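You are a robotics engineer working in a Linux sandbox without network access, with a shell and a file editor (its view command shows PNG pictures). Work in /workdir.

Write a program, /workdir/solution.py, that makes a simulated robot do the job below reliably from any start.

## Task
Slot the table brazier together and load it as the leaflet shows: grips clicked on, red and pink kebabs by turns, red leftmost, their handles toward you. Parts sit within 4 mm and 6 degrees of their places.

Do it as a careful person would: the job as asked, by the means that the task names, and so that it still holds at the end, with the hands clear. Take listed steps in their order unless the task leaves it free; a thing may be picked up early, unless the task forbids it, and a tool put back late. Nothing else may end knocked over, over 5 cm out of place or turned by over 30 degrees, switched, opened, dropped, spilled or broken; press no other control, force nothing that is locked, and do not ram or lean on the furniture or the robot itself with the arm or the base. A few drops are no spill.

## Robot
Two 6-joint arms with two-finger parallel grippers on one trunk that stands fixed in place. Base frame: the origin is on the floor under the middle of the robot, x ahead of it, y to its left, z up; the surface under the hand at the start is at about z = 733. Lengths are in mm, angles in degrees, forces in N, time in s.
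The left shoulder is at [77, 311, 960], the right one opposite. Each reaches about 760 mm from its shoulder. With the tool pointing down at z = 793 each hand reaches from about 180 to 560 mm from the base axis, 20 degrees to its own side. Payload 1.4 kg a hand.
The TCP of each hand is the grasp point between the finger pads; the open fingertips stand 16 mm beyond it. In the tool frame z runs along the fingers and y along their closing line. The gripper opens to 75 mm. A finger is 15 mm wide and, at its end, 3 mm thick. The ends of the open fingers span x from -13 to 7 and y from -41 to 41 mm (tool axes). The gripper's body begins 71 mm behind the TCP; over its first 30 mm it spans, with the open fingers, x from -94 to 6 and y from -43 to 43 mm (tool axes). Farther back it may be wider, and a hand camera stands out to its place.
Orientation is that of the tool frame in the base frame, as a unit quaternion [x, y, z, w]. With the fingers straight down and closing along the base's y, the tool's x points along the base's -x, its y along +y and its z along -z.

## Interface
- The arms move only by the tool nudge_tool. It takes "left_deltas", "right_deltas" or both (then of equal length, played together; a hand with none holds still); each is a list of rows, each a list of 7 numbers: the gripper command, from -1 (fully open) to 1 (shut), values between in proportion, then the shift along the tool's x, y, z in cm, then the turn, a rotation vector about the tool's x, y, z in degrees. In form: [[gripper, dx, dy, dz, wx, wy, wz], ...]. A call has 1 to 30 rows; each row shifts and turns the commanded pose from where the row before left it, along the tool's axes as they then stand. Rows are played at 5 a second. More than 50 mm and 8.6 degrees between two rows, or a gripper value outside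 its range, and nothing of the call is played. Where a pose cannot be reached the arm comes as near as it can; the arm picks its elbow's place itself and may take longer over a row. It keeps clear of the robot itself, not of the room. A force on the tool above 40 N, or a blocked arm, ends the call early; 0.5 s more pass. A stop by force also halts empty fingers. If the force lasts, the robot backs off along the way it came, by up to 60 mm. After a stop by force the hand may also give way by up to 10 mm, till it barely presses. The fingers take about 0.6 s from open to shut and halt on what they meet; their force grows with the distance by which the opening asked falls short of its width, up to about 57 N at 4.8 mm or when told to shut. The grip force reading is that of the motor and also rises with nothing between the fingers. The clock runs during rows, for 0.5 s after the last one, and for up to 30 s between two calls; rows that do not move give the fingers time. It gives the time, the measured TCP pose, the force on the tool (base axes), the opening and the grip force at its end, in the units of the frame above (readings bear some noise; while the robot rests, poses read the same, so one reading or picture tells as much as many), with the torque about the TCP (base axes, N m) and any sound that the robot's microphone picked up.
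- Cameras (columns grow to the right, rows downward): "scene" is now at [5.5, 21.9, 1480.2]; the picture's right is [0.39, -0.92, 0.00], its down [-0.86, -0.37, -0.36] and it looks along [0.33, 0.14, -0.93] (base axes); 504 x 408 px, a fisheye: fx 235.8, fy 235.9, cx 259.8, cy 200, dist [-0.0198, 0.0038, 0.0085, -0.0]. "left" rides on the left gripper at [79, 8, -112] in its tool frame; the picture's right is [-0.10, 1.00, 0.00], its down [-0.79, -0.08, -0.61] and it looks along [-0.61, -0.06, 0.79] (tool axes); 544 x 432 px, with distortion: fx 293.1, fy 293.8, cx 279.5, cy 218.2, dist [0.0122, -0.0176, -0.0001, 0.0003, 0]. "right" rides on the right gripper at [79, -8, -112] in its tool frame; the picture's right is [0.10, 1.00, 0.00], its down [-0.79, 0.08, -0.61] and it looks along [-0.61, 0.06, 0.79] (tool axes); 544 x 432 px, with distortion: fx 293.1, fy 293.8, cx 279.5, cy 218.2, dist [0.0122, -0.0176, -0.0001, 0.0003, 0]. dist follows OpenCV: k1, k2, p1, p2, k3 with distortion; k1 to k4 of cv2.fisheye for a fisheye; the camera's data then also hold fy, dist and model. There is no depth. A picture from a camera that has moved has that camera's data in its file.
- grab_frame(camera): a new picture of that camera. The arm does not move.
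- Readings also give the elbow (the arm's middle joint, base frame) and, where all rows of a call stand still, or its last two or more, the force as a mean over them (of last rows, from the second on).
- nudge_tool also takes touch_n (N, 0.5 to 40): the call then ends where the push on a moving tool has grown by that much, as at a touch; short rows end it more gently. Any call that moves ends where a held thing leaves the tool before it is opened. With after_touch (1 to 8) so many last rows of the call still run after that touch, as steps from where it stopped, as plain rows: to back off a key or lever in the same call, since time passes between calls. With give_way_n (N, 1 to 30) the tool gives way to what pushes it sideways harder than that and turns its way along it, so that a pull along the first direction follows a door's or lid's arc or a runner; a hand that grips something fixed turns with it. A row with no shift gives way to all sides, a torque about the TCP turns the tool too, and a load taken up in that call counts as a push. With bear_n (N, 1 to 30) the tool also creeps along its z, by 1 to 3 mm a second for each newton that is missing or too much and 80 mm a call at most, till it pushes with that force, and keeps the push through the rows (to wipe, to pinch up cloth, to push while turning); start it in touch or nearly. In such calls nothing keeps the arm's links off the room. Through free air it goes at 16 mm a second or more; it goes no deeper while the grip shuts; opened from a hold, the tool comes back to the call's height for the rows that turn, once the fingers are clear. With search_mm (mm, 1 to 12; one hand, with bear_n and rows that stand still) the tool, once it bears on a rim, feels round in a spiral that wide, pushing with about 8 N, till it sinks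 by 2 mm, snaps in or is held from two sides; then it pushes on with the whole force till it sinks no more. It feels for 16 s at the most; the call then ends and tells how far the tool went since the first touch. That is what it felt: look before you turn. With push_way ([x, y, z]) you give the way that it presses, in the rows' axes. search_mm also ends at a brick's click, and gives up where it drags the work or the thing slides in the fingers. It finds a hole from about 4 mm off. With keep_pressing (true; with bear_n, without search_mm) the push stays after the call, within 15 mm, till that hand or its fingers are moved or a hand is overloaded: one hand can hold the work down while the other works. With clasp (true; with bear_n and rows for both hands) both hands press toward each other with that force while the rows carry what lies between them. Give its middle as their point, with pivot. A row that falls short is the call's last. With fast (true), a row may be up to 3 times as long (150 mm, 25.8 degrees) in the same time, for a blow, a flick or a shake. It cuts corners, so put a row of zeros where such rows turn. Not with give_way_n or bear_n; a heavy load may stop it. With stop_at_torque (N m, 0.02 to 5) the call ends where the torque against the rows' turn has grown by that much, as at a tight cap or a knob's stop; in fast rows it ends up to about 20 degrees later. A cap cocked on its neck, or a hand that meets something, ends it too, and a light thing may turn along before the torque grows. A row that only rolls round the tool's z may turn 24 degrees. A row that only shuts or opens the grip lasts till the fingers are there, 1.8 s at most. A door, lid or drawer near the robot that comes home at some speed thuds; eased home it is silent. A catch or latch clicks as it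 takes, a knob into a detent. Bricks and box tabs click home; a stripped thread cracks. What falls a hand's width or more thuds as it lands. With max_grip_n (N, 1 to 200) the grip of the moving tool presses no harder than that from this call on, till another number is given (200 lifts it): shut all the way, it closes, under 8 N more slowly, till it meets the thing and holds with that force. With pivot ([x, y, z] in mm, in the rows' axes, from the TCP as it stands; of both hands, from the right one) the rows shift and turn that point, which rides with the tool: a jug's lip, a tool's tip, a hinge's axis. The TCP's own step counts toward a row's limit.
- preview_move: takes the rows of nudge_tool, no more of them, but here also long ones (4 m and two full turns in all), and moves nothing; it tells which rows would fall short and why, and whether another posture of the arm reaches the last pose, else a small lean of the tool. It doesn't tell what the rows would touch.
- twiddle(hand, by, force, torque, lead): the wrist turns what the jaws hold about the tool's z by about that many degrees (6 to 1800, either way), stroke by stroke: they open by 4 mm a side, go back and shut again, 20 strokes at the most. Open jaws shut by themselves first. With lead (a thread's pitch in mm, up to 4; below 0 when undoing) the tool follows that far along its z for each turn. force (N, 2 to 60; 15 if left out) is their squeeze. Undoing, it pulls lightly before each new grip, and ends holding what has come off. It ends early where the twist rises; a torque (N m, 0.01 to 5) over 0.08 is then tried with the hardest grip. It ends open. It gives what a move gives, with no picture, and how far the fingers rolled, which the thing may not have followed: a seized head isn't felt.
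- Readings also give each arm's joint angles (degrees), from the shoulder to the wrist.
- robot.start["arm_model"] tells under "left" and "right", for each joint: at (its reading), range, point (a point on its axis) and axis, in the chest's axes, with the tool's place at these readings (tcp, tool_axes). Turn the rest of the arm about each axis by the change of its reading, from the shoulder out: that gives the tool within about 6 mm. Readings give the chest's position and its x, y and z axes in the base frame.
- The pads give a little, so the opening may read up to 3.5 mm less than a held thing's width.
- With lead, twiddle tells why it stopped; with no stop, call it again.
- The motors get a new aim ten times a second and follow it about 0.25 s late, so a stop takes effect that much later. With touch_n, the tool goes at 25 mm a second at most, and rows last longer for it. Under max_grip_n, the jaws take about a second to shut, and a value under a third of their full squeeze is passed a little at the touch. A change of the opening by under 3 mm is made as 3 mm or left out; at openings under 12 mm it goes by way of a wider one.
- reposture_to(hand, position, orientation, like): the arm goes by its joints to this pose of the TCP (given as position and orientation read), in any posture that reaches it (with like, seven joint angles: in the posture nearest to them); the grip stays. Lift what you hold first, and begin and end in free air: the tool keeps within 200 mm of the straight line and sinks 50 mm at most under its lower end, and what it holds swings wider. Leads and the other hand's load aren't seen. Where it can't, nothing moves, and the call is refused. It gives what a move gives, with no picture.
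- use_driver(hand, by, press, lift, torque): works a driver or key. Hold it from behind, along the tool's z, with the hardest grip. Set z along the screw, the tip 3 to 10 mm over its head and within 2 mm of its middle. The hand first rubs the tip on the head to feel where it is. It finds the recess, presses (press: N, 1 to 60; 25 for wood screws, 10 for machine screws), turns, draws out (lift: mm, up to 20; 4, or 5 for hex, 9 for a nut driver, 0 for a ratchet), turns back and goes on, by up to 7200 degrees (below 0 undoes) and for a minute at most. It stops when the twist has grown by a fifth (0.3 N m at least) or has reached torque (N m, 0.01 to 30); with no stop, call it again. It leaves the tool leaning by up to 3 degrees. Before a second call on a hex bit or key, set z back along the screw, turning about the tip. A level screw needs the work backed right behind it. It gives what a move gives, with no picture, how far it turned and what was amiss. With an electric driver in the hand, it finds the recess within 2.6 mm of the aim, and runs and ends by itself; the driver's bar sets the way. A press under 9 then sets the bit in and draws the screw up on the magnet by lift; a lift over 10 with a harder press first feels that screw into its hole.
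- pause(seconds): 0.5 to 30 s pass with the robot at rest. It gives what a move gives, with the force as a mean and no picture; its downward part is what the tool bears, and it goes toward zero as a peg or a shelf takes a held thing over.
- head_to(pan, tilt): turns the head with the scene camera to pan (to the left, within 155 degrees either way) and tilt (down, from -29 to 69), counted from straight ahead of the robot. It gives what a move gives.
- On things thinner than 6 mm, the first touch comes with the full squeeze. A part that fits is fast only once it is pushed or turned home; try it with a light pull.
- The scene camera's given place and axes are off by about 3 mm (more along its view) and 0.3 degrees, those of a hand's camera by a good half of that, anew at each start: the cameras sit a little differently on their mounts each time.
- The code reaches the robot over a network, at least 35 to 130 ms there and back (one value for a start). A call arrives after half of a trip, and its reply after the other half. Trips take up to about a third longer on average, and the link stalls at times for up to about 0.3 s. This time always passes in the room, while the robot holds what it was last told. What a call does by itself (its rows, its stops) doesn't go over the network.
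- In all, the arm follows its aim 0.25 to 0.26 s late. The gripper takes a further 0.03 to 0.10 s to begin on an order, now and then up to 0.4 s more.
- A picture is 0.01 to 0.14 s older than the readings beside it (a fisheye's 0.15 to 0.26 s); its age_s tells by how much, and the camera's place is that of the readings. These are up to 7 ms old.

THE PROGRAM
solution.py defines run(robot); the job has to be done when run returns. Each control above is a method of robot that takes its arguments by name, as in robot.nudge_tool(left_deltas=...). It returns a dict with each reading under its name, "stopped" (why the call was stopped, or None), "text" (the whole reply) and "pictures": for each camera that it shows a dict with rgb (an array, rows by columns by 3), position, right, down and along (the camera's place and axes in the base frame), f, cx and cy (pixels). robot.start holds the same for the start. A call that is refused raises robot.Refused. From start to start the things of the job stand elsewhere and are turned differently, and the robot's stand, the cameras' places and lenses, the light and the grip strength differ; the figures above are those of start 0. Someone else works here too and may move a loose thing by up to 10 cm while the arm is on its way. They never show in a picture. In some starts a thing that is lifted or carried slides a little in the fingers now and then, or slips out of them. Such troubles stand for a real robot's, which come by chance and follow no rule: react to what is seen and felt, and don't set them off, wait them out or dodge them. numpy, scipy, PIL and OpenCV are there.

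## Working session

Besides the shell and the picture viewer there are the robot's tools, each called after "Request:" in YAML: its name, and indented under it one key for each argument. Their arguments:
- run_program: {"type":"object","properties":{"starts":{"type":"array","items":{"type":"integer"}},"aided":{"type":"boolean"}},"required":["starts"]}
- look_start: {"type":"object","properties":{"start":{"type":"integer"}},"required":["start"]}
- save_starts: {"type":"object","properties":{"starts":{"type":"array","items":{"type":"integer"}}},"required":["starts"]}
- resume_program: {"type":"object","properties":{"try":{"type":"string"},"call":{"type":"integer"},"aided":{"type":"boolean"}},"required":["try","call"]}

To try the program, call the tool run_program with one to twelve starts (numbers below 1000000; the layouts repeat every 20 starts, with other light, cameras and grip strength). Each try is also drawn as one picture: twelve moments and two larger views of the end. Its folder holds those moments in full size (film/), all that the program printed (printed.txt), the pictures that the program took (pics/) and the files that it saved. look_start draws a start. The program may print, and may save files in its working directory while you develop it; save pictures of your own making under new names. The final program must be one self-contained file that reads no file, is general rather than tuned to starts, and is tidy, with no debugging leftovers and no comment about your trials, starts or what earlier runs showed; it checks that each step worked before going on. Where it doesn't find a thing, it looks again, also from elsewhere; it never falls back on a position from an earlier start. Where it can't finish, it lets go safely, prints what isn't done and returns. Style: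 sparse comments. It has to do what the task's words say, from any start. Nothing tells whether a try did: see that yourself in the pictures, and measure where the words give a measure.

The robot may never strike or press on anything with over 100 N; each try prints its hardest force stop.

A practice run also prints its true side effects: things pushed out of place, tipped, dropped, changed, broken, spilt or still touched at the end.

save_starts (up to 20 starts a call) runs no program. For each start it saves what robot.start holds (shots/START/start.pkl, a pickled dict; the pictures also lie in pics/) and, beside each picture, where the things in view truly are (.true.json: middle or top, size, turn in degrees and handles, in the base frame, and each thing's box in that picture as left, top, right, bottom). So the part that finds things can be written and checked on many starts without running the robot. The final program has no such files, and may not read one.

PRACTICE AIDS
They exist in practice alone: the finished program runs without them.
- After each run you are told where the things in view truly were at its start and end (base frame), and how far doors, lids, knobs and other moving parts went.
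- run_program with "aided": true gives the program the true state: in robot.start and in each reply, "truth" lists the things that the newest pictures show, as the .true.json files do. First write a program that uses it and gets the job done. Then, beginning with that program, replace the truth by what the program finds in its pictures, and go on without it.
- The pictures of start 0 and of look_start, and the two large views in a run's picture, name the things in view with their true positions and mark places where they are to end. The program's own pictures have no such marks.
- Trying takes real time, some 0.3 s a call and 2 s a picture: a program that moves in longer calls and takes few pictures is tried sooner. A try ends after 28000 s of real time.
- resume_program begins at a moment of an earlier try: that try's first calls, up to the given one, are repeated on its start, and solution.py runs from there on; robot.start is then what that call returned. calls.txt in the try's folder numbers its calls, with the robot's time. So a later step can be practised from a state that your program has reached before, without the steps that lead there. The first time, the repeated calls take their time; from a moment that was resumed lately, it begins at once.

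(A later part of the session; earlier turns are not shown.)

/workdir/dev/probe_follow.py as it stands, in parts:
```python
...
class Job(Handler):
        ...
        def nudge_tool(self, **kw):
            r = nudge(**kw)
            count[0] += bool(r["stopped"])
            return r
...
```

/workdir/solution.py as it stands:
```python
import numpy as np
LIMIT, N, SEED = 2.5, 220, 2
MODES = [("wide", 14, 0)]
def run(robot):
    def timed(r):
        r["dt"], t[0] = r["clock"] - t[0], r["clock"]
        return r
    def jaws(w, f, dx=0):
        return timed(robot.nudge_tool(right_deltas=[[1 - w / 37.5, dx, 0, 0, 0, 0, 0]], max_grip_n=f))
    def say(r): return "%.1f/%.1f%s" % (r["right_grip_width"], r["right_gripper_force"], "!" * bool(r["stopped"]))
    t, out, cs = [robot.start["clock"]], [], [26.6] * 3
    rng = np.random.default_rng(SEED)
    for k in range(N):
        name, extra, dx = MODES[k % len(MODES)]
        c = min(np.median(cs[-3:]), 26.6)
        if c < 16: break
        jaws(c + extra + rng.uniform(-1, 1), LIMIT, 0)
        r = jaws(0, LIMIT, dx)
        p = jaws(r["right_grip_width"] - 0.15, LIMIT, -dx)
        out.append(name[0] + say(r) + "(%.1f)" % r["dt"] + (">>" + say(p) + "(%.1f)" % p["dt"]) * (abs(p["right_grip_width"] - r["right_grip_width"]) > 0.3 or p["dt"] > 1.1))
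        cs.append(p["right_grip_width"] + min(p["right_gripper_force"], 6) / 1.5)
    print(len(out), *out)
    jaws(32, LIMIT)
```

Request:
resume_program:
  try: "126_start509"
  call: 623

```text
start 509: the program ran to its end; ended at 1233 s after 61 calls; force stops 0; side effects: mangal minced broken; picture: runs/130_start509/film.png
truly, at the start (base frame, mm): brazier base middle [524.0, 94.0, 747.0], turned 172.0 degrees; brazier end plate middle [550.0, 380.0, 801.0], turned -90.0 degrees; notched side plate middle [440.0, 380.0, 776.0], turned -90.0 degrees; brazier end plate middle [701.0, 368.0, 744.0], turned -15.0 degrees; notched side plate middle [495.0, 380.0, 776.0], turned -90.0 degrees; coal grate middle [313.0, 384.0, 749.0], turned -87.0 degrees; charcoal briquette middle [302.0, 96.0, 749.0], turned -4.0 degrees; charcoal briquette middle [398.0, -73.0, 749.0], turned -175.0 degrees; lamb cube kebab middle [500.0, -198.0, 751.0], turned -88.0 degrees; minced kebab middle [503.0, -292.0, 751.0], turned -88.0 degrees; lamb cube kebab middle [501.0, -245.0, 751.0], turned -88.0 degrees; minced kebab middle [507.0, -433.0, 751.0], turned -88.0 degrees; lamb cube kebab middle [506.0, -386.0, 751.0], turned -88.0 degrees; minced kebab middle [504.0, -339.0, 751.0], turned -88.0 degrees; wooden carrying grip middle [293.0, -184.0, 739.0], turned 33.0 degrees; wooden carrying grip middle [311.0, -321.0, 739.0], turned 110.0 degrees
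truly, at the end (base frame, mm): brazier base middle [492.0, 49.0, 747.0], turned -81.0 degrees; brazier end plate middle [473.0, 170.0, 803.0], turned 9.0 degrees; notched side plate middle [427.0, 40.0, 808.0], turned 99.0 degrees; brazier end plate middle [510.0, -71.0, 803.0], turned 9.0 degrees; notched side plate middle [556.0, 60.0, 808.0], turned 99.0 degrees; coal grate middle [490.0, 51.0, 791.0], turned -81.0 degrees; charcoal briquette middle [503.0, -18.0, 795.0], turned 99.0 degrees; charcoal briquette middle [481.0, 117.0, 795.0], turned -81.0 degrees; lamb cube kebab middle [441.0, 138.0, 839.0], turned -81.0 degrees; minced kebab middle [503.0, -292.0, 751.0], turned -88.0 degrees; lamb cube kebab middle [454.0, 63.0, 839.0], turned -81.0 degrees; minced kebab middle [508.0, -433.0, 751.0], turned -88.0 degrees; lamb cube kebab middle [466.0, -12.0, 839.0], turned -81.0 degrees; minced kebab middle [504.0, -339.0, 751.0], turned -88.0 degrees; wooden carrying grip middle [473.0, 170.0, 863.0], turned -171.0 degrees; wooden carrying grip middle [510.0, -71.0, 863.0], turned 9.0 degrees
20 w24.6/2.0(1.8) w23.4/7.9(1.6) w25.4/2.1(1.9) w25.2/2.0(1.5) w25.4/2.1(1.8) w24.6/3.0(2.8)>>24.8/0.0(1.3) w18.4/6.6(2.0) w19.8/2.8(2.0) w18.2/6.9(2.3) w21.0/2.1(2.1) w20.4/2.0(1.8) w20.6/2.0(1.8) w20.2/2.0(1.8) w20.6/2.0(1.7) w19.6/3.4(1.6) w21.0/1.7(1.8) w18.2/17.1(2.3) w17.6/8.3(2.3)>>17.6/0.1(1.2) w14.0/1.5(2.2)>>13.6/0.1(0.9) w12.4/3.3(1.9)
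```

```bash
cd /workdir && cat > dev/probe_modes2.py <<'E'
import numpy as np
N, SEED = 200, 1
MODES = [("moving", 200, 0.1)]
def run(robot):
    def timed(r):
        r["dt"], t[0] = r["clock"] - t[0], r["clock"]
        return r
    def jaws(w, f, dx=0):
        return timed(robot.nudge_tool(right_deltas=[[1 - w / 37.5, dx, 0, 0, 0, 0, 0]], max_grip_n=f))
    def say(r): return "%.1f/%.1f%s" % (r["right_grip_width"], r["right_gripper_force"], "!" * bool(r["stopped"]))
    t, out, c, bad = [robot.start["clock"]], [], 26.8, 0
    rng = np.random.default_rng(SEED)
    p0 = np.array(robot.start["right_position"])
    for k in range(N):
        name, limit, dx = MODES[k % len(MODES)]
        if c < 16: break
        if k: jaws(c + 5 + rng.uniform(-1, 1), limit, -dx)
        r = jaws(c - 2.2, limit, dx)
        out.append(name[0] + say(r) + "(%.1f)" % r["dt"] * (r["dt"] > 1.1))
        bad = bad + 1 if r["right_gripper_force"] < 0.6 else 0
        if bad > 1:
            jaws(c + 3, 2.5); r = jaws(0, 2.5); c, bad = r["right_grip_width"] + min(r["right_gripper_force"], 6) / 1.5, 0
            out.append("\nDAMAGE c=%.1f %s\n" % (c, np.round(r["right_position"] - p0, 1)))
    print(len(out), *out, np.round(r["right_position"] - p0, 1))
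    jaws(32, 200)
E
cp dev/probe_modes2.py solution.py
```

```text
(no output)
```

Request:
resume_program:
  try: "126_start509"
  call: 623

```text
start 509: the program ran to its end; ended at 1297 s after 120 calls; force stops 0; side effects: none; picture: runs/131_start509/film.png
truly, at the start (base frame, mm): brazier base middle [524.0, 94.0, 747.0], turned 172.0 degrees; brazier end plate middle [550.0, 380.0, 801.0], turned -90.0 degrees; notched side plate middle [440.0, 380.0, 776.0], turned -90.0 degrees; brazier end plate middle [701.0, 368.0, 744.0], turned -15.0 degrees; notched side plate middle [495.0, 380.0, 776.0], turned -90.0 degrees; coal grate middle [313.0, 384.0, 749.0], turned -87.0 degrees; charcoal briquette middle [302.0, 96.0, 749.0], turned -4.0 degrees; charcoal briquette middle [398.0, -73.0, 749.0], turned -175.0 degrees; lamb cube kebab middle [500.0, -198.0, 751.0], turned -88.0 degrees; minced kebab middle [503.0, -292.0, 751.0], turned -88.0 degrees; lamb cube kebab middle [501.0, -245.0, 751.0], turned -88.0 degrees; minced kebab middle [507.0, -433.0, 751.0], turned -88.0 degrees; lamb cube kebab middle [506.0, -386.0, 751.0], turned -88.0 degrees; minced kebab middle [504.0, -339.0, 751.0], turned -88.0 degrees; wooden carrying grip middle [293.0, -184.0, 739.0], turned 33.0 degrees; wooden carrying grip middle [311.0, -321.0, 739.0], turned 110.0 degrees
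truly, at the end (base frame, mm): brazier base middle [492.0, 49.0, 747.0], turned -81.0 degrees; brazier end plate middle [473.0, 170.0, 803.0], turned 9.0 degrees; notched side plate middle [427.0, 40.0, 808.0], turned 99.0 degrees; brazier end plate middle [510.0, -71.0, 803.0], turned 9.0 degrees; notched side plate middle [556.0, 60.0, 808.0], turned 99.0 degrees; coal grate middle [490.0, 51.0, 791.0], turned -81.0 degrees; charcoal briquette middle [503.0, -18.0, 795.0], turned 99.0 degrees; charcoal briquette middle [481.0, 117.0, 795.0], turned -81.0 degrees; lamb cube kebab middle [441.0, 138.0, 839.0], turned -81.0 degrees; minced kebab middle [503.0, -292.0, 751.0], turned -88.0 degrees; lamb cube kebab middle [454.0, 63.0, 839.0], turned -81.0 degrees; minced kebab middle [512.0, -446.0, 751.0], turned -90.0 degrees; lamb cube kebab middle [466.0, -12.0, 839.0], turned -81.0 degrees; minced kebab middle [505.0, -339.0, 751.0], turned -88.0 degrees; wooden carrying grip middle [473.0, 170.0, 863.0], turned -171.0 degrees; wooden carrying grip middle [510.0, -71.0, 863.0], turned 9.0 degrees
60 m23.6/5.2 m23.8/3.7! m23.8/4.3!(1.5) m24.4/3.5!(1.5) m24.8/2.5 m23.8/4.2! m23.6/4.8(1.2) m23.8/3.7! m23.6/5.0!(1.5) m23.6/4.8(1.3) m23.8/3.7!(1.5) m23.8/4.2(1.3) m23.6/4.2!(1.5) m23.8/4.3 m23.8/4.8!(1.4) m23.8/4.1!(1.7) m23.8/4.4! m23.6/3.9! m24.0/4.5!(1.4) m23.8/3.8!(1.5) m23.8/4.2!(1.4) m23.8/3.5! m23.6/5.0!(1.4) m23.8/3.9! m23.8/3.5!(1.5) m24.0/4.0!(1.5) m24.0/3.9!(1.6) m24.0/3.8!(1.3) m23.6/4.7!(1.4) m23.8/3.9! m23.6/4.6! m23.8/4.4(1.3) m24.0/3.7!(1.5) m24.0/3.7!(1.5) m23.6/4.5!(1.3) m23.6/4.8!(1.6) m25.0/2.6(1.3) m24.0/4.0! m24.4/3.0! m24.8/2.7 m23.6/4.4!(1.4) m23.6/4.8!(1.5) m23.6/4.5! m23.6/4.1 m23.8/4.0! m23.6/4.2!(1.5) m23.8/3.7!(1.5) m23.8/3.1! m23.8/4.0!(1.5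) m23.6/4.4! m23.6/4.6 m23.6/4.6!(1.5) m24.4/3.1! m24.8/2.6 m24.0/3.9! m24.0/4.2!(1.5) m23.6/4.5!(1.4) m25.2/0.0(1.2) m25.2/0.0(1.3) 
DAMAGE c=0.2 [32.7 -7.4 21.1]
 [32.7 -7.4 21.1]
```

```bash
cd /workdir && cp bak/solution_ctx26c.py solution.py && cmp solution.py runs/126_start504/solution.py && wc -l solution.py && ls src dev | head -120
```

```text
3023 solution.py
dev:
__pycache__
bench.py
bfail.py
build.py
calls.py
col.py
draw.py
driver.py
driver_far.py
driver_resume.py
e.py
ed.py
ends.py
exp_plate1.py
f.sh
falls.py
fing.py
go.sh
hook.py
kt.py
lg.py
lib0.py
lock.py
m20.sh
measure.py
mock.py
mont.py
plan2d.py
probe_close.py
probe_close2.py
probe_follow.py
probe_head.py
probe_late.py
probe_modes.py
probe_modes2.py
probe_phase.py
probe_pos.py
probe_step.py
reach.py
rec.py
rect.py
refine.py
reg.py
resid.py
room.py
scenes.py
servo.py
sfm.py
sfm2.py
sfm3.py
sfm4.py
sfm5.py
sfm6.py
show.py
sino.py
t1.py
t10.py
t100.py
t101.py
t102.py
t103.py
t104.py
t11.py
t110.py
t111.py
t112.py
t113.py
t114.py
t115.py
t116.py
t117.py
t118.py
t119.py
t12.py
t120.py
t13.py
t14.py
t15.py
t16.py
t17.py
t18.py
t19.py
t2.py
t20.py
t21.py
t22.py
t23.py
t24.py
t25.py
t26.py
t27.py
t28.py
t29.py
t3.py
t30.py
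t31.py
t32.py
t33.py
t34.py
t35.py
t36.py
t37.py
t38.py
t39.py
t4.py
t40.py
t41.py
t42.py
t43.py
t44.py
t45.py
t46.py
t47.py
t48.py
t49.py
t5.py
t50.py
t51.py
t52.py
```

```bash
cd /workdir && cat src/i_handling.py && cat dev/probe_modes2.py
```

```text
from h_grasps import *  # DEV


# ---------------------------------------------------------------- handling

FREE = 9


def hidden(found):
    return found.seen <= 5


def shows(found):
    return found.ok and not hidden(found)


def lengthwise(name, sigma):
    """The doubt about how far a skewer reaches; none for other things."""
    return [sigma * ("kebab" in name), 0, 0, 0, 0, 0]


class Handler(Finder):
    """Picks things up, passes them from hand to hand and puts them down."""

    def __init__(self, robot):
        super().__init__(robot)
        self.grasp, self.placed, self.missed = {}, {}, []

    def slack(self, name):
        hand = self.belief.things[name].parent
        if hand not in HANDS:
            return super().slack(name)
        rock = 0.3 if self.grasp[hand].style == "flat" and "plate" in name else 1.5
        return [4, 0.5, 4, rock, 8, rock], self.belief.pose(hand)

    def grips(self, hand, g, leeway):
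        squeezes = not g.soft or self.reply[hand + "_gripper_force"] > 0.8
        return squeezes and self.belief.opening[hand] > max(g.width - leeway, 1)

    def play(self, hand, commands, **options):
        """Also notices when a part has slipped out of the fingers."""
        B, stopped = self.belief, super().play(hand, commands, **options)
        if stopped and B.held(hand):
            self.take(self.robot.pause(seconds=1.5))
        for holder, name in [(holder, name) for holder in HANDS for name in B.held(holder) if name != "base"]:
            if not self.grips(holder, self.grasp[holder], 8):
                self.give_up_on(name)
                self.relax(holder)
                raise Setback(f"{name} has slipped out of the fingers")
        return stopped

    def follow(self, hand, path, *args, **options):
        """The robot may take a soft grip for an empty one and stop; while the thing is still felt, the move goes on."""
        soft = any(self.grasp[holder].soft for holder in HANDS if self.belief.held(holder))
        for _ in range(20):
            legs = np.linspace([self.aim[hand], *path[:-1]], path, 30)
            stopped = super().follow(hand, path, *args, **options)
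            if not (soft and stopped and "left the tool" in stopped):
                break
            note("still held", self.belief.opening[hand], self.reply[hand + "_gripper_force"])  # DEV
            path = path[norm(legs - self.aim[hand]).min(0).argmin():]
        return stopped

    def observe(self, camera, focus=(), extra=3):
        """A hand that holds a skewer by the meat looks along it, so its picture doesn't tell how far it reaches."""
        B, fits = self.belief, super().observe(camera, focus, extra)
        for name in B.held(camera):
            g = self.grasp[camera]
            if "kebab" in name and g.style == "edge":
                pinched = shift(*g.held[:3, 3])
                B.loosen(name, lengthwise(name, 20))
                B.constrain(name, camera, inv(g.held) @ pinched, [4, 99, 99, 99, 99, 99], pinched)
        return fits

    def confirm(self, name, *cameras):
        """Makes sure by the first camera that shows it well that the thing is where it is believed to be."""
        if not any(shows(self.observe(camera, [name])[name]) for camera in cameras):
            raise Lost(name)

    def find_in_hand(self, name, view, least=0.5):
        """Finds a held thing that may have slid or swung round between the fingers. Returns whether it did."""
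        B, trials = self.belief, [(least, self.belief)]
        tool, shots = B.pose(B.things[name].parent), [SimpleNamespace(view=view, joints=B.joints)]
        for angle, drop in [*itertools.product(span(75, 15), [0]), *itertools.product(span(15, 15), [18, 36])]:
            trial = copy.deepcopy(B)
            trial.things[name].local = shift(*-drop * tool[2, :3] * (1, 0, 1)) @ turn("y", angle) @ B.things[name].local
            trial.loosen(name, [8, 1, 8, 3, 12, 3], tool)
            trials.append((recall(trial, shots, name) - abs(angle) / 700, trial))
            note("swung", angle, drop, round(trials[-1][0], 2), to_vector(trial.relative(name, B.things[name].parent, self.grasp[B.things[name].parent].held)[0]))  # DEV
        return adopt_best(B, trials) > least

    def close_on(self, hand, name, g):
        B = self.belief
        width = self.jaws(hand, 0, g.force)
        if g.soft and self.grips(hand, g, 6):
            # Fingers that keep up a force sink into the thing, so they are halted where they come to rest.
            self.take(self.robot.pause(seconds=1))
            width = self.jaws(hand, B.opening[hand] - 0.15, g.force)
        note("closed", width, self.reply[hand + "_gripper_force"], to_vector(B.relative(name, hand, g.pose)[0]))  # DEV
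        if not self.grips(hand, g, 6) or width > g.width + (13 if g.style == "skew" else 4):
            self.jaws(hand, g.opening, g.force)
            return False
        B.attach(name, hand)
        self.grasp[hand] = g
        if g.style == "skew":
            B.put(name, KINDS[name], inv(g.held), [0.01] * 6, hand)
            B.loosen(name, [3, 0.5, 2.5, 3, 4, 1], B.pose(hand))
        else:
            B.things[name].local = B.things[name].local @ g.pose @ inv(g.held)
            B.loosen(name, [0.7, 4, 0.7, 4, 1, 4], B.pose(hand))
            B.constrain(name, hand, np.eye(4), [99, 0.3, 99, 3 if g.style == "edge" else 0.4, 99, 0.6], g.held)
        return True

    def let_go(self, hand, name, parent=None, resting=True):
        self.belief.attach(name, parent)
        if resting:
            self.relax(hand)
        self.jaws(hand, self.grasp[hand].opening, self.grasp[hand].force)
        self.trim[hand] = np.zeros(6)

    def seize(self, hand, name, g):
        """Looks at the thing from above, goes down and shuts the fingers on it."""
        B = self.belief

        def over(height, depth=-g.run):
            return shift(z=height) @ B.pose(name) @ g.pose @ shift(z=depth)

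        high = max(headroom(B, name, B.pose(name), over(0)), 20)
        self.missed.append((hand, name, g.pose))
        self.park(OTHER[hand])
        self.jaws(hand, g.opening)
        for _ in range(3):
            self.go(hand, over(high))
            found = self.observe(hand, [name])[name]
            if hidden(found):
                found = self.observe("scene", [name])[name]
            if not (found.ok or hidden(found)):
                raise Lost(name)
            if gap(B.pose(hand), over(high))[0] < 8:
                break
        self.settle(hand, over(high), 2)
        self.glide(hand, over(0), 70)
        if gap(B.pose(hand), over(0))[0] < 7:
            self.settle(hand, over(0), 1.5)
            self.glide(hand, over(0, g.push), 40, contact=True)
        note("at grasp", self.lag(hand))  # DEV
        if gap(B.pose(hand), over(0, 0))[0] > 6 + g.push or not self.close_on(hand, name, g):
            self.glide(hand, over(max((B.pose(hand) - over(0))[2, 3], 0)))
            self.glide(hand, over(high))
            raise Setback(f"missed {name}")
        self.missed.pop()

    def pick(self, hand, name, g):
        B = self.belief
        self.seize(hand, name, g)
        T, self.origin[name] = B.pose(hand), B.pose(name)
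        self.fallen.pop(name, None)
        if self.glide(hand, shift(z=max(headroom(B, name, B.pose(name), T), g.lift)) @ T, 50):
            raise Setback(f"{name} did not come along")
        self.confirm(name, hand, "scene")
        if KINDS[name] in ON_EDGE:
            settle_blade(B, [SimpleNamespace(view=self.view, joints=B.joints)], name, 0.1)
        note("in hand", B.opening[hand], to_vector(B.relative(name, hand, g.held)[0]), B.on_edge or "")  # DEV

    def meeting(self, giver, name, choices, costs):
        """A pose in the air at which the other hand can take the thing, and its grasp there; or None."""
        B, taker = self.belief, OTHER[giver]
        local = B.relative(name, giver)[0]
        costs = taking_costs(giver, self.grasp[giver], local, choices, costs)
        usable = [k for k in np.argsort(costs)[:24] if np.isfinite(costs[k])]
        joints = self.rng.uniform((-70, 0, 0, -20, -70, -110), (10, 0, 0, 100, 70, 110), (1500, 6))
        tools = forward(giver, joints * (SIDE[giver], 1, 1, 1, 1, 1))
        tools[:, :3, 3] = self.rng.uniform((320, -90, 920), (470, 130, 1030), (len(tools), 3))
        spare = B.solve(giver, tools @ shift(z=-40))[1]
        spare = np.minimum(spare, B.solve(giver, tools)[1])
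        tools, spare = tools[spare > 8], spare[spare > 8]
        taking = tools[:, None] @ local @ choices.pose[usable]
        theirs = np.minimum(B.solve(taker, taking)[1], B.solve(taker, taking @ shift(z=-55))[1])
        spare = np.minimum(spare[:, None], theirs)
        cost = np.where(spare > 8, 40 / spare, np.inf) + costs[usable]
        cost += 1.5 * (tools[:, None, 2, 2] + taking[..., 2, 2])
        before = dict(B.joints)
        try:
            for i, k in zip(*np.unravel_index(np.argsort(cost, None)[:80], cost.shape)):
                g = choices[usable[k]]
                B.joints[giver] = B.solve(giver, tools[i])[0]
                both = np.array([taking[i, k], taking[i, k] @ shift(z=-55)])
                if (np.isfinite(cost[i, k]) and clearance(B, giver, tools[i], ignore=[taker]) > 25
                        and clearance(B, taker, both, g.opening, [name, giver]).min() > 25
                        and clearance(B, taker, both, g.opening, [name]).min() > 6):
                    return tools[i], g
        finally:
            B.joints.update(before)
        return None

    def hand_over(self, giver, name, T, g):
        B, taker = self.belief, OTHER[giver]

        def before(distance):
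            return B.pose(name) @ g.pose @ shift(z=-distance)

        self.park(taker)
        self.go(giver, T)
        self.confirm(name, giver, "scene")
        self.jaws(taker, g.opening)
        self.go(taker, before(55))
        self.confirm(name, taker, giver)
        self.glide(taker, before(42), 60, within=2)
        self.observe(taker, [name])
        self.settle(taker, before(42), 2)
        self.glide(taker, before(0), 50, contact=True)
        note("taking", self.lag(taker))  # DEV
        if not self.close_on(taker, name, g):
            self.glide(taker, B.pose(taker) @ shift(z=-55))
            raise Setback(f"missed {name}")
        self.follow(taker, [B.joints[taker]], contact=True)
        self.relax(giver)
        self.jaws(giver, self.grasp[giver].opening)
        self.glide(giver, B.pose(giver) @ shift(z=-40))
        self.park(giver)
        self.confirm(name, taker, "scene")

    def press(self, hand):
        """Pushes straight down, harder and harder, till a snap has been heard."""
        for force in (6, 12, 18, 24, 29, 33):
            if "snap" in self.heard or self.bear(hand, force):
                break
        if self.belief.pressing[hand]:
            self.bear(hand, 0.0)
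        return "snap" in self.heard

    def bear(self, hand, force):
        self.belief.pressing[hand] = force
        note("press", force, to_vector(self.belief.pose(hand)), self.lag(hand), self.reply[hand + "_wrist_force"])  # DEV
        return self.follow(hand, [self.aim[hand]], contact=True)

    def lower(self, hand, name, T):
        """Sets the held thing down at T, outside the brazier."""
        B = self.belief

        def over(height):
            return shift(z=height) @ T @ inv(B.relative(name, hand)[0])

        self.park(OTHER[hand])
        self.go(hand, over(50))
        self.observe(hand, [name])
        self.glide(hand, over(10), 60, within=2)
        self.glide(hand, over(-1), 40, contact=True)
        if (B.pose(name) - T)[2, 3] > 4:
            raise Setback(f"{name} does not reach the table")
        self.let_go(hand, name)
        enter(B, name, B.things[name].kind, settled(B.shape(name), T), 3)
        self.glide(hand, shift(z=60) @ B.pose(hand))
        self.confirm(name, hand, "scene")

    def misfit(self, name, place):
        return to_vector(inv(place.pose) @ self.belief.relative(name, place.on)[0])

    def slide_along(self, hand, name, place, within):
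        """Shifts the held part on its seat, the ways that this leaves it free, till it lies as it should."""
        B = self.belief
        for _ in range(3):
            excess = self.misfit(name, place)[:3] * np.equal(place.stage.play[:3], FREE)
            if norm(excess) > within:
                note("along", self.misfit(name, place))  # DEV
                back = shift(*-0.8 * B.pose(name)[:3, :3] @ excess)
                self.glide(hand, back @ B.true_tool(hand, self.aim[hand]), 30, contact=True)

    def compare(self, name, other, cameras):
        """Measures where the held thing is against another, in pictures from several sides."""
        views, fits = [], []
        for camera in cameras:
            found = self.observe(camera, [name, other])
            part = found[name]
            if views and camera in HANDS and part.seen > 20 and part.quality < 0.66:
                if self.find_in_hand(name, self.view, max(part.quality, 0.5)):
                    part.moved = part.ok = True
                if not part.ok:
                    raise Lost(name)
            # Whatever seems to have moved has to agree with the earlier pictures as well.
            for view in views * (part.moved or found[other].moved):
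                fit(self.belief, view, [name])
                fit(self.belief, view, [other])
                self.explain(view)
            fits.append(part)
            views.append(self.view)
        if not any(map(shows, fits)):
            raise Lost(name)

    def put(self, hand, name, place):
        """Lowers the held thing into its place and lets go."""
        B, helper, stage = self.belief, OTHER[hand], place.stage
        focus = [name, place.on]

        def over(height, aside=(0, 0)):
            seat = B.pose(place.on) @ place.pose @ shift(*aside) @ place.slant
            return shift(z=height) @ seat @ inv(B.relative(name, hand)[0])

        def dips(aside):
            self.glide(hand, over(stage.entry + 4, aside), 40, within=0.6)
            self.glide(hand, over(stage.entry - stage.dip, aside), 25, contact=True)
            note("dip", aside, self.misfit(name, place), self.lag(hand))  # DEV
            return self.misfit(name, place)[2] < stage.entry - 0.6 * stage.dip

        self.park(helper)
        self.go(hand, over(stage.rise))
        if place.on != "base":
            B.loosen(place.on, [0.2, 0.2, 0.2, 0.7, 0.1, 0.1])
        support = self.observe(hand, focus)[place.on]
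        if support.seen > 8 and not support.ok:
            self.confirm("base", "scene")
        self.settle(hand, over(stage.rise), 3)
        B.loosen(name, [1, 0.2, 1, 0.2, 1, 0.2], B.pose(hand))
        mouth = carry(B.pose(place.on) @ place.pose, [(B.shape(name).middle[0], 0, stage.entry)])
        H = B.relative(name, place.on)[1]
        posted = any(self.aim_camera(helper, mouth, focus, H, (190, far), margin)
                     for far, margin in ((320, 45), (380, 45), (380, 34)))
        cameras, trim = [hand, helper if posted else "scene"], self.trim[hand]
        if stage.kind == "side_plate":
            # The hand's own camera sees it only from its edge, and would not show how it has slid.
            self.compare(name, place.on, cameras)
        for _ in range(3):
            self.trim[hand] = trim
            self.glide(hand, over(stage.entry + 8), 60, within=2)
            note("blind", self.misfit(name, place))  # DEV
            self.compare(name, place.on, cameras)
            note("mouth", self.misfit(name, place), B.spread(name, place.on))  # DEV
            self.heard = ""
            if not stage.dip:
                self.settle(hand, over(stage.entry + 8), 0.8)
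            elif not any(map(dips, stage.hops)):
                continue
            if place.on != "base":
                # The support rocks in its sockets; the part takes it along to where it stands upright.
                B.put(place.on, KINDS[place.on], self.placed[place.on].pose, [0.5] * 6, "base")
            halt = max(stage.halt, stage.rails - lowest(hand, over(0)[None], np.array([40.0]))[0])
            if stage.halt:
                self.glide(hand, over(halt), 40)
                self.observe(hand, [name])
                note("halt", halt, self.misfit(name, place))  # DEV
                self.settle(hand, over(halt), 0.8)
                note("halt", self.misfit(name, place))  # DEV
            for height in stage.steps:
                self.glide(hand, over(height), 40, contact=True)
                if self.misfit(name, place)[2] > height + 7:
                    break
            if stage.kind == "end_plate":
                # It would go down beside its sockets just as well.
                self.observe(hand, focus)
            if "kebab" in name:
                self.slide_along(hand, name, place, 1.5)
            _, beside, short = self.misfit(name, place)[:3] - place.slant[:3, 3]
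            note("down", self.misfit(name, place), self.lag(hand))  # DEV
            home = short < stage.safe and abs(beside) < stage.play[1] + 4
            if "snap" in self.heard or home and (not stage.snap or self.press(hand)):
                break
        else:
            self.glide(hand, over(stage.rise))
            raise Setback(f"{name} does not go in")
        self.let_go(hand, name, "base", bool(stage.steps))
        self.placed[name] = place
        B.things[name].local = B.things[name].local @ inv(place.slant)
        sinking = [1, 1, 2 + max(short, 0), 2, 2, 1]
        B.loosen(name, np.add(sinking, lengthwise(name, 2)))
        B.constrain(name, place.on, place.pose, stage.play)
        rise = max(headroom(B, name, B.pose(name), B.pose(hand)) + 10, stage.rise / 2)
        aside = 1.3 * (B.pose(name) @ place.slant)[:2, 2] * rise
        self.glide(hand, shift(*aside, rise) @ B.pose(hand), 70)
        found = self.observe(cameras[-1], [name])[name]
        if found.seen > 25 and not found.ok:
            B.loosen(name, sinking)
            raise Lost(name)
        if not shows(found):
            self.confirm(name, hand, "scene")
        note("placed", self.misfit(name, place))  # DEV
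import numpy as np
N, SEED = 200, 1
MODES = [("moving", 200, 0.1)]
def run(robot):
    def timed(r):
        r["dt"], t[0] = r["clock"] - t[0], r["clock"]
        return r
    def jaws(w, f, dx=0):
        return timed(robot.nudge_tool(right_deltas=[[1 - w / 37.5, dx, 0, 0, 0, 0, 0]], max_grip_n=f))
    def say(r): return "%.1f/%.1f%s" % (r["right_grip_width"], r["right_gripper_force"], "!" * bool(r["stopped"]))
    t, out, c, bad = [robot.start["clock"]], [], 26.8, 0
    rng = np.random.default_rng(SEED)
    p0 = np.array(robot.start["right_position"])
    for k in range(N):
        name, limit, dx = MODES[k % len(MODES)]
        if c < 16: break
        if k: jaws(c + 5 + rng.uniform(-1, 1), limit, -dx)
        r = jaws(c - 2.2, limit, dx)
        out.append(name[0] + say(r) + "(%.1f)" % r["dt"] * (r["dt"] > 1.1))
        bad = bad + 1 if r["right_gripper_force"] < 0.6 else 0
        if bad > 1:
            jaws(c + 3, 2.5); r = jaws(0, 2.5); c, bad = r["right_grip_width"] + min(r["right_gripper_force"], 6) / 1.5, 0
            out.append("\nDAMAGE c=%.1f %s\n" % (c, np.round(r["right_position"] - p0, 1)))
    print(len(out), *out, np.round(r["right_position"] - p0, 1))
    jaws(32, 200)
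```

```bash
cd /workdir && ls src && grep -n "def jaws" -A32 src/*.py | cut -d- -f2- | head -80; grep -n "def play" -A45 src/[a-g]*.py | head -120; grep -n "soft" src/*.py
```

```text
__pycache__
a_geometry.py
b_shapes.py
c_belief.py
d_vision.py
e_search.py
f_motion.py
g_looking.py
h_grasps.py
i_handling.py
j_job.py
src/f_motion.py:294:    def jaws(self, hand, opening, force=200):
295-        self.asked[hand] = float(np.clip(opening, 0, 75))
296-        self.play(hand, np.zeros((2, 6)), max_grip_n=force)
297-        return self.belief.opening[hand]
src/f_motion.py:174:    def play(self, hand, commands, **options):
src/f_motion.py-175-        """Sends the steps between commanded motor angles as rows. Returns why the move was stopped, or None."""
src/f_motion.py-176-        far, angle = gap(forward(hand, commands[:-1]), forward(hand, commands[1:]))
src/f_motion.py-177-        counts = np.maximum(far / 47, angle / 8).astype(int) + 1
src/f_motion.py-178-        pieces = [np.linspace(a, b, n, False) for a, b, n in zip(commands, commands[1:], counts)]
src/f_motion.py-179-        poses = forward(hand, np.vstack(pieces + [commands[-1]]))
src/f_motion.py-180-        steps = to_vector(inv(poses[:-1]) @ poses[1:]) * (0.1, 0.1, 0.1, 1, 1, 1)
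src/f_motion.py-181-        rows = np.c_[np.full(len(steps), 1 - self.asked[hand] / 37.5), steps].tolist()
src/f_motion.py-182-        for k in range(0, len(rows), 30):
src/f_motion.py-183-            try:
src/f_motion.py-184-                reply = self.take(self.robot.nudge_tool(**{hand + "_deltas": rows[k:k + 30]}, **options))
src/f_motion.py-185-                stopped = reply["stopped"] or "out of reach" * ("out of reach" in reply["text"])
src/f_motion.py-186-            except self.robot.Refused:
src/f_motion.py-187-                stopped = "refused"
src/f_motion.py-188-            if stopped:
src/f_motion.py-189-                self.take_over(hand)
src/f_motion.py-190-                return stopped
src/f_motion.py-191-        return None
src/f_motion.py-192-
src/f_motion.py-193-    def take_over(self, hand):
src/f_motion.py-194-        """Goes on from where the robot itself has left the hand."""
src/f_motion.py-195-        self.aim[hand], self.trim[hand] = self.belief.joints[hand], np.zeros(6)
src/f_motion.py-196-        self.command[hand] = self.aim[hand] + self.lead(hand, self.aim[hand]) + self.drag[hand]
src/f_motion.py-197-
src/f_motion.py-198-    def lead(self, hand, joints):
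src/f_motion.py-199-        """What the command needs beyond the motor angles to bear the load."""
src/f_motion.py-200-        return self.trim[hand] - JOINT_GIVE * self.belief.torques(hand, joints, links=False)
src/f_motion.py-201-
src/f_motion.py-202-    def follow(self, hand, path, speed=220.0, contact=False, **options):
src/f_motion.py-203-        """Moves through motor angles, leading each joint by its friction. In contact the lag is kept."""
src/f_motion.py-204-        knots = [self.aim[hand]] + list(path)
src/f_motion.py-205-        dense = np.vstack([np.linspace(a, b, 30)[k > 0:] for k, (a, b) in enumerate(zip(knots, knots[1:]))])
src/f_motion.py-206-        tools = forward(hand, dense)
src/f_motion.py-207-        far, angle = gap(tools[:-1], tools[1:])
src/f_motion.py-208-        rows = np.r_[0, np.cumsum(np.maximum(far / (speed / 5), angle / min(7.0, speed / 15)) + 1e-6)]
src/f_motion.py-209-        steps = np.ones(int(rows[-1]) + 1)
src/f_motion.py-210-        if len(steps) > 2:
src/f_motion.py-211-            steps = np.r_[0.5, steps, 0.4]
src/f_motion.py-212-        marks = np.r_[0, np.cumsum(steps), steps.sum()] * rows[-1] / steps.sum()
src/f_motion.py-213-        joints = np.column_stack([np.interp(marks, rows, column) for column in dense.T])
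src/f_motion.py-214-        drags = [self.drag[hand]]
src/f_motion.py-215-        for step in np.diff(joints, axis=0):
src/f_motion.py-216-            drags.append(np.clip(drags[-1] + 4 * step, -JOINT_FRICTION, JOINT_FRICTION))
src/f_motion.py-217-        commands = joints + drags + self.lead(hand, joints)
src/f_motion.py-218-        commands[0] = self.command[hand]
src/f_motion.py-219-        commands[1:] = np.clip(commands[1:], *LIMITS)
src/d_vision.py:159:        soft = cv2.GaussianBlur(view.features, (0, 0), scale * 0.55)
src/d_vision.py:162:        step = sample(soft, at + off) - sample(soft, at - off)
src/f_motion.py:242:        """Takes out what the soft joints leave between the tool and T."""
src/h_grasps.py:7:GRASP = np.dtype([("pose", float, (4, 4)), ("held", float, (4, 4)), ("style", "U5"), ("soft", bool)] + [
src/h_grasps.py:16:def grasp(pose, held, style, cost, width, opening, give=0.0, run=12.0, push=0.0, lift=40.0, force=200, soft=False):
src/h_grasps.py:98:                                   give=max(bite - 5, 0), force=3.5, soft=True)])
src/i_handling.py:37:        squeezes = not g.soft or self.reply[hand + "_gripper_force"] > 0.8
src/i_handling.py:53:        """The robot may take a soft grip for an empty one and stop; while the thing is still felt, the move goes on."""
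src/i_handling.py:54:        soft = any(self.grasp[holder].soft for holder in HANDS if self.belief.held(holder))
src/i_handling.py:58:            if not (soft and stopped and "left the tool" in stopped):
src/i_handling.py:95:        if g.soft and self.grips(hand, g, 6):
```

```bash
cd /workdir && ls -t runs | head -5; sed -n 615,635p runs/126_start509/calls.txt | cut -c1-250; cat runs/$(ls -t runs | head -1)/printed.txt | head -30
```

```text
131_start509
130_start509
129_start509
128_start509
127_start509
615 1142.3 s nudge_tool
616 1142.4 s grab_frame
617 1149.0 s nudge_tool
618 1149.8 s nudge_tool
619 1153.6 s nudge_tool
620 1153.7 s grab_frame
621 1154.8 s nudge_tool
622 1156.0 s nudge_tool
623 1157.1 s nudge_tool
624 1158.4 s nudge_tool
625 1159.9 s pause
626 1161.4 s nudge_tool
627 1163.4 s nudge_tool
628 1163.4 s grab_frame
629 1170.0 s nudge_tool
630 1170.0 s grab_frame
631 1171.3 s nudge_tool
632 1176.2 s nudge_tool
633 1178.0 s nudge_tool
634 1178.1 s grab_frame
635 1178.4 s grab_frame
60 m23.6/5.2 m23.8/3.7! m23.8/4.3!(1.5) m24.4/3.5!(1.5) m24.8/2.5 m23.8/4.2! m23.6/4.8(1.2) m23.8/3.7! m23.6/5.0!(1.5) m23.6/4.8(1.3) m23.8/3.7!(1.5) m23.8/4.2(1.3) m23.6/4.2!(1.5) m23.8/4.3 m23.8/4.8!(1.4) m23.8/4.1!(1.7) m23.8/4.4! m23.6/3.9! m24.0/4.5!(1.4) m23.8/3.8!(1.5) m23.8/4.2!(1.4) m23.8/3.5! m23.6/5.0!(1.4) m23.8/3.9! m23.8/3.5!(1.5) m24.0/4.0!(1.5) m24.0/3.9!(1.6) m24.0/3.8!(1.3) m23.6/4.7!(1.4) m23.8/3.9! m23.6/4.6! m23.8/4.4(1.3) m24.0/3.7!(1.5) m24.0/3.7!(1.5) m23.6/4.5!(1.3) m23.6/4.8!(1.6) m25.0/2.6(1.3) m24.0/4.0! m24.4/3.0! m24.8/2.7 m23.6/4.4!(1.4) m23.6/4.8!(1.5) m23.6/4.5! m23.6/4.1 m23.8/4.0! m23.6/4.2!(1.5) m23.8/3.7!(1.5) m23.8/3.1! m23.8/4.0!(1.5) m23.6/4.4! m23.6/4.6 m23.6/4.6!(1.5) m24.4/3.1! m24.8/2.6 m24.0/3.9! m24.0/4.2!(1.5) m23.6/4.5!(1.4) m25.2/0.0(1.2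) m25.2/0.0(1.3) 
DAMAGE c=0.2 [32.7 -7.4 21.1]
 [32.7 -7.4 21.1]
```

```bash
cd /workdir && grep -h "closed" runs/*/printed.txt | awk '{for(i=1;i<=NF;i++) if($i=="closed"){w=$(i+1); f=$(i+2); if (w>15 && w<33 && f<20) print w, f}}' | sort -n | awk '{printf "%s/%s ", $1, $2} END {print NR}' | fold -w 200; sed -n 75,105p src/h_grasps.py; grep -n "def skewer\|def kebab\|pink" src/b_shapes.py
```

```text
0
    + pinches([(0, 0, 110)], X_AXIS, span(40, 10), 8, 30, 46, 1.5, "edge")
    + FOOT_PINCHES + ledge_pinches() + rim_pinches(FEET + END_RIMS),
    side_plate=[row for z, cost in ((42, 0), (55, 0.8)) for row in pinches(
        [(0, 0, z), (38, 0, z), (-38, 0, z)], Y_AXIS, span(54, 9), 10, 3, 22, cost)]
    + FOOT_PINCHES + rim_pinches(FEET + TEETH),
    grate=pinches([(0, 0, 19)], X_AXIS, span(32, 8), 11, 5.5, 28, lift=90),
    briquette=[row for opening, cost in ((60, 0), (48, 0.8)) for row in pinches(
        [(0, 0, 0), (22, 0, 0), (-22, 0, 0)], Y_AXIS, span(60, 10), 11, 36, opening, cost, "edge", give=7, force=20)]
    + [row for roll, width in ((0, 36), (30, 31), (-30, 31)) for row in pinches(
        [(x, 0, 0) for x in (0, 15, -15, 30, -30)], Y_AXIS, span(40, 20), 1, width, width + 10, 3, "edge",
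        turn("x", roll), force=20)],
    grip=pinches([(0, 0, 16)], Y_AXIS, span(40, 10), 11, 13, 30, give=4)
    + [row for at in turn("x", [90, -90]) for row in
       pinches([(0, 0, 0)], X_AXIS, span(30, 10), 6, 60, 75, 0, "ends", shift(z=10) @ at, give=5)
       + pinches([(0, 0, 0)], Y_AXIS, span(15, 15), 6, 26, 42, 0, "width", shift(z=13) @ at, give=5)]
    + pinches([(0, 0, 0)], X_AXIS, span(40, 10), 8, 60, 75, 2, "ends", shift(z=6) @ turn("x", 180)),
    red_kebab=pinches([(-112, 0, 0), (-125, 0, 0)], Y_AXIS, span(48, 8), 11, 16.5, 32, give=4, force=22)
    + [row for bite, cost in ((9, 4), (1, 5)) for row in pinches(
        [(-20, 0, 0), (-41, 0, 0)], Y_AXIS, span(48, 12), bite, 28, 40, cost, "edge", force=6)],
    # Mince dents under any grip that could hold the skewer level by its handle. It rolls square to the pads.
    pink_kebab=[(turn("x", roll) @ pose, *rest) for roll, bite, far, cost in (
        (0, 11, -41, 0), (0, 6, -41, 1.2), (10, 6, -41, 2), (-10, 6, -41, 2), (0, 1, -5, 5))
        for pose, *rest in pinches([(-20, 0, 0), (far, 0, 0)], Y_AXIS, span(48, 8), bite, 23, 32, cost, "edge",
                                   give=max(bite - 5, 0), force=3.5, soft=True)])


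@functools.lru_cache
def sound_grasps(kind):
    def sound(g):
        hand, own = hand_shape("left", g.opening), carry(inv(g.pose @ shift(z=g.push)), SHAPES[kind].skin)
        body = inside(hand, own[own[:, 2] < -67]).min(initial=9)
191:def kebab_shape(meat, roll=np.eye(4)):
233:              briquette=briquette_shape(), grip=grip_shape(), red_kebab=kebab_shape(RED), pink_kebab=kebab_shape(PINK),
236:ON_EDGE = dict(red_kebab=kebab_shape(RED, UPRIGHT), pink_kebab=kebab_shape(PINK, UPRIGHT))
```

```bash
cd /workdir && ls runs | wc -l; ls runs/126_start504; head -c 1500 runs/126_start504/printed.txt; echo; cat dev/lg.py | head -40; cat dev/build.py; grep -l "closed" -r runs/*/ --include=*.txt | wc -l
```

```text
362
calls.txt
film
film.png
pics
printed.txt
solution.py
the brazier is assembled and loaded

import sys,re,glob
"lg.py RUN [from_call [to_call]] [-p]: compact dev.log"
a=[x for x in sys.argv[1:] if x[0]!='-']; P='-p' in sys.argv; S='-s' in sys.argv
lo=int(a[1]) if len(a)>1 else 0; hi=int(a[2]) if len(a)>2 else 1e9; n=0; tb=None
for l in open(glob.glob(f'/workdir/runs/{a[0]}*/dev.log')[0]):
    m=re.match(r'(?:CHECKPOINT |  \[)(\d+)',l)
    if m: n=int(m[1])
    if not lo<=n<=hi: continue
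    l=l.rstrip()
    if 'Traceback' in l: tb=[]; continue
    if tb is not None:
        m=re.match(r'  File .*line (\d+), in (\S+)',l)
        if m: tb.append(m[2]+':'+m[1])
        elif l[:1] not in(' ',''): print('  !!',l,' '.join(tb[3:])); tb=None
        continue
    if not l: continue
    if l.startswith('CHECK'):
        w=l.split(); keep=[x for x in w[1:] if ':' not in x or float(x.split(':')[1].split('/')[0])>10 or float(x.split('/')[1])>4 or (x.count('/')==2 and 8<float(x.split('/')[2])<150)]
        print('CK',' '.join(keep))
    elif l.startswith('  ['):
        if P: print(l)
    elif l.split()[0]=='fills': pass
    elif not S or l.split()[0] in('choose','end','pocket','slide','relay','check'): print(' ',re.sub(r'\s+',' ',l.replace('np.float64','')).replace('[ ','[').strip()[:170])
import glob,re
parts=[]
for f in sorted(glob.glob('/workdir/src/?_*.py')):
    parts.append('\n'.join(l for l in open(f).read().split('\n') if '# DEV' not in l).strip('\n'))
s='\n\n\n'.join(parts)+'\n'
open('/workdir/solution.py','w').write(s)
compile(s,'solution.py','exec')
print(len(s.split('\n')),'lines; long:',[i+1 for i,l in enumerate(s.split('\n')) if len(l)>120], re.findall(r'\bnote\(|FILLS|GRIPS',s))
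0
```

```bash
cd /workdir && ls runs/*/dev.log | wc -l; ls runs/*/dev.log | sort -t/ -k2 -n | tail -60 | xargs grep -H "^closed" | awk '{w=$2; f=$3; if (w>15 && w<33 && f<20) print $1, w, f}' | sed 's/runs\///; s/\/dev.log:closed//' | awk '{a[$1]=a[$1]" "$2"/"$3} END {for(k in a) print k, a[k]}' | sort -n | tail -50
```

```text
186
```

```bash
cd /workdir && ls runs/*/dev.log | sort -t/ -k2 -n | tail -3; grep -h "closed" $(ls runs/*/dev.log | sort -t/ -k2 -n | tail -1) | head -20
```

```text
runs/108_start383/dev.log
runs/109_start383/dev.log
runs/110_start383/dev.log
    closed 9.2 54.4 [ 1.4 -1.7 -5.6 -0.1  0.3  0.3]
    closed 2.8 53.8 [-1.1  0.1  0.4  0.3  0.3 -0.1]
```

```bash
cd /workdir && for f in $(ls runs/*/dev.log | sort -t/ -k2 -n | tail -100); do s=$(grep -h "closed" $f | awk '{w=$2; f=$3; if (w>15 && w<27 && f<20 && !(w<17.5 && f>15)) printf "%s/%s ", w, f}'); [ -n "$s" ] && echo "$(dirname $f | cut -d/ -f2) $s"; done | tail -70
```

```text
087_start425 22.3/6.7 23.2/5.3 23.2/5.0 
088_start432 21.8/7.2 20.5/8.9 22.1/4.4 21.8/3.9 
088_start433 23.6/3.9 23.2/4.1 22.5/5.9 
088_start434 22.6/6.6 23.2/4.2 23.2/4.5 
088_start435 23.4/3.3 23.1/4.4 22.5/5.2 
088_start436 21.8/5.8 23.4/4.2 23.0/4.6 
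088_start437 21.8/7.3 21.6/7.1 23.5/4.3 
088_start438 22.6/6.8 23.7/4.5 23.3/4.8 
088_start439 23.8/3.9 23.6/3.8 23.6/5.1 
088_start440 23.2/3.8 22.3/6.2 21.7/6.1 
088_start441 21.9/7.0 21.8/6.7 21.8/6.1 
088_start448 23.6/4.5 23.6/4.3 23.6/4.5 
088_start449 23.7/3.1 23.5/4.2 23.3/4.3 
```

```bash
cd /workdir && cat > dev/probe_modes3.py <<'E'
import numpy as np
from scipy.spatial.transform import Rotation
N, SEED = 300, 2
def run(robot):
    def timed(r):
        r["dt"], t[0] = r["clock"] - t[0], r["clock"]
        return r
    def jaws(w, f, d=(0, 0, 0)):
        return timed(robot.nudge_tool(right_deltas=[[1 - w / 37.5, *map(float, d), 0, 0, 0]], max_grip_n=f))
    def say(r): return "%.1f/%.1f%s" % (r["right_grip_width"], r["right_gripper_force"], "!" * bool(r["stopped"]))
    t, out, c, bad = [robot.start["clock"]], [], 26.8, 0
    rng = np.random.default_rng(SEED)
    p0 = np.array(robot.start["right_position"])
    R = Rotation.from_quat(robot.start["right_orientation"]).as_matrix()
    r, W, F = robot.start, [], []
    for k in range(N):
        if c < 16: break
        back = np.clip(R.T @ (p0 - r["right_position"]) * 0.04, -0.15, 0.15) + (-0.1, 0, 0)
        if k: jaws(c + 5 + rng.uniform(-1, 1), 200, back)
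        r = jaws(c - 2.2, 200, (0.1, 0, 0))
        W.append(r["right_grip_width"]); F.append(r["right_gripper_force"])
        if not 2.4 < F[-1] < 5.3 or k % 25 == 0:
            out.append("%d:" % k + say(r) + "(%.1f)" % r["dt"] + str(np.round(r["right_position"] - p0, 0)))
        bad = bad + 1 if r["right_gripper_force"] < 0.6 else 0
        if bad > 1:
            jaws(c + 3, 2.5); r = jaws(0, 2.5); c, bad = r["right_grip_width"] + min(r["right_gripper_force"], 6) / 1.5, 0
            out.append("\nDAMAGE c=%.1f %s\n" % (c, np.round(r["right_position"] - p0, 1)))
    print(len(W), *out[:90], np.round(r["right_position"] - p0, 1))
    print(np.percentile(W, [0, 5, 50, 95, 100]), np.percentile(F, [0, 5, 50, 95, 100]))
    jaws(32, 200)
E
cp dev/probe_modes3.py solution.py
```

```text
(no output)
```

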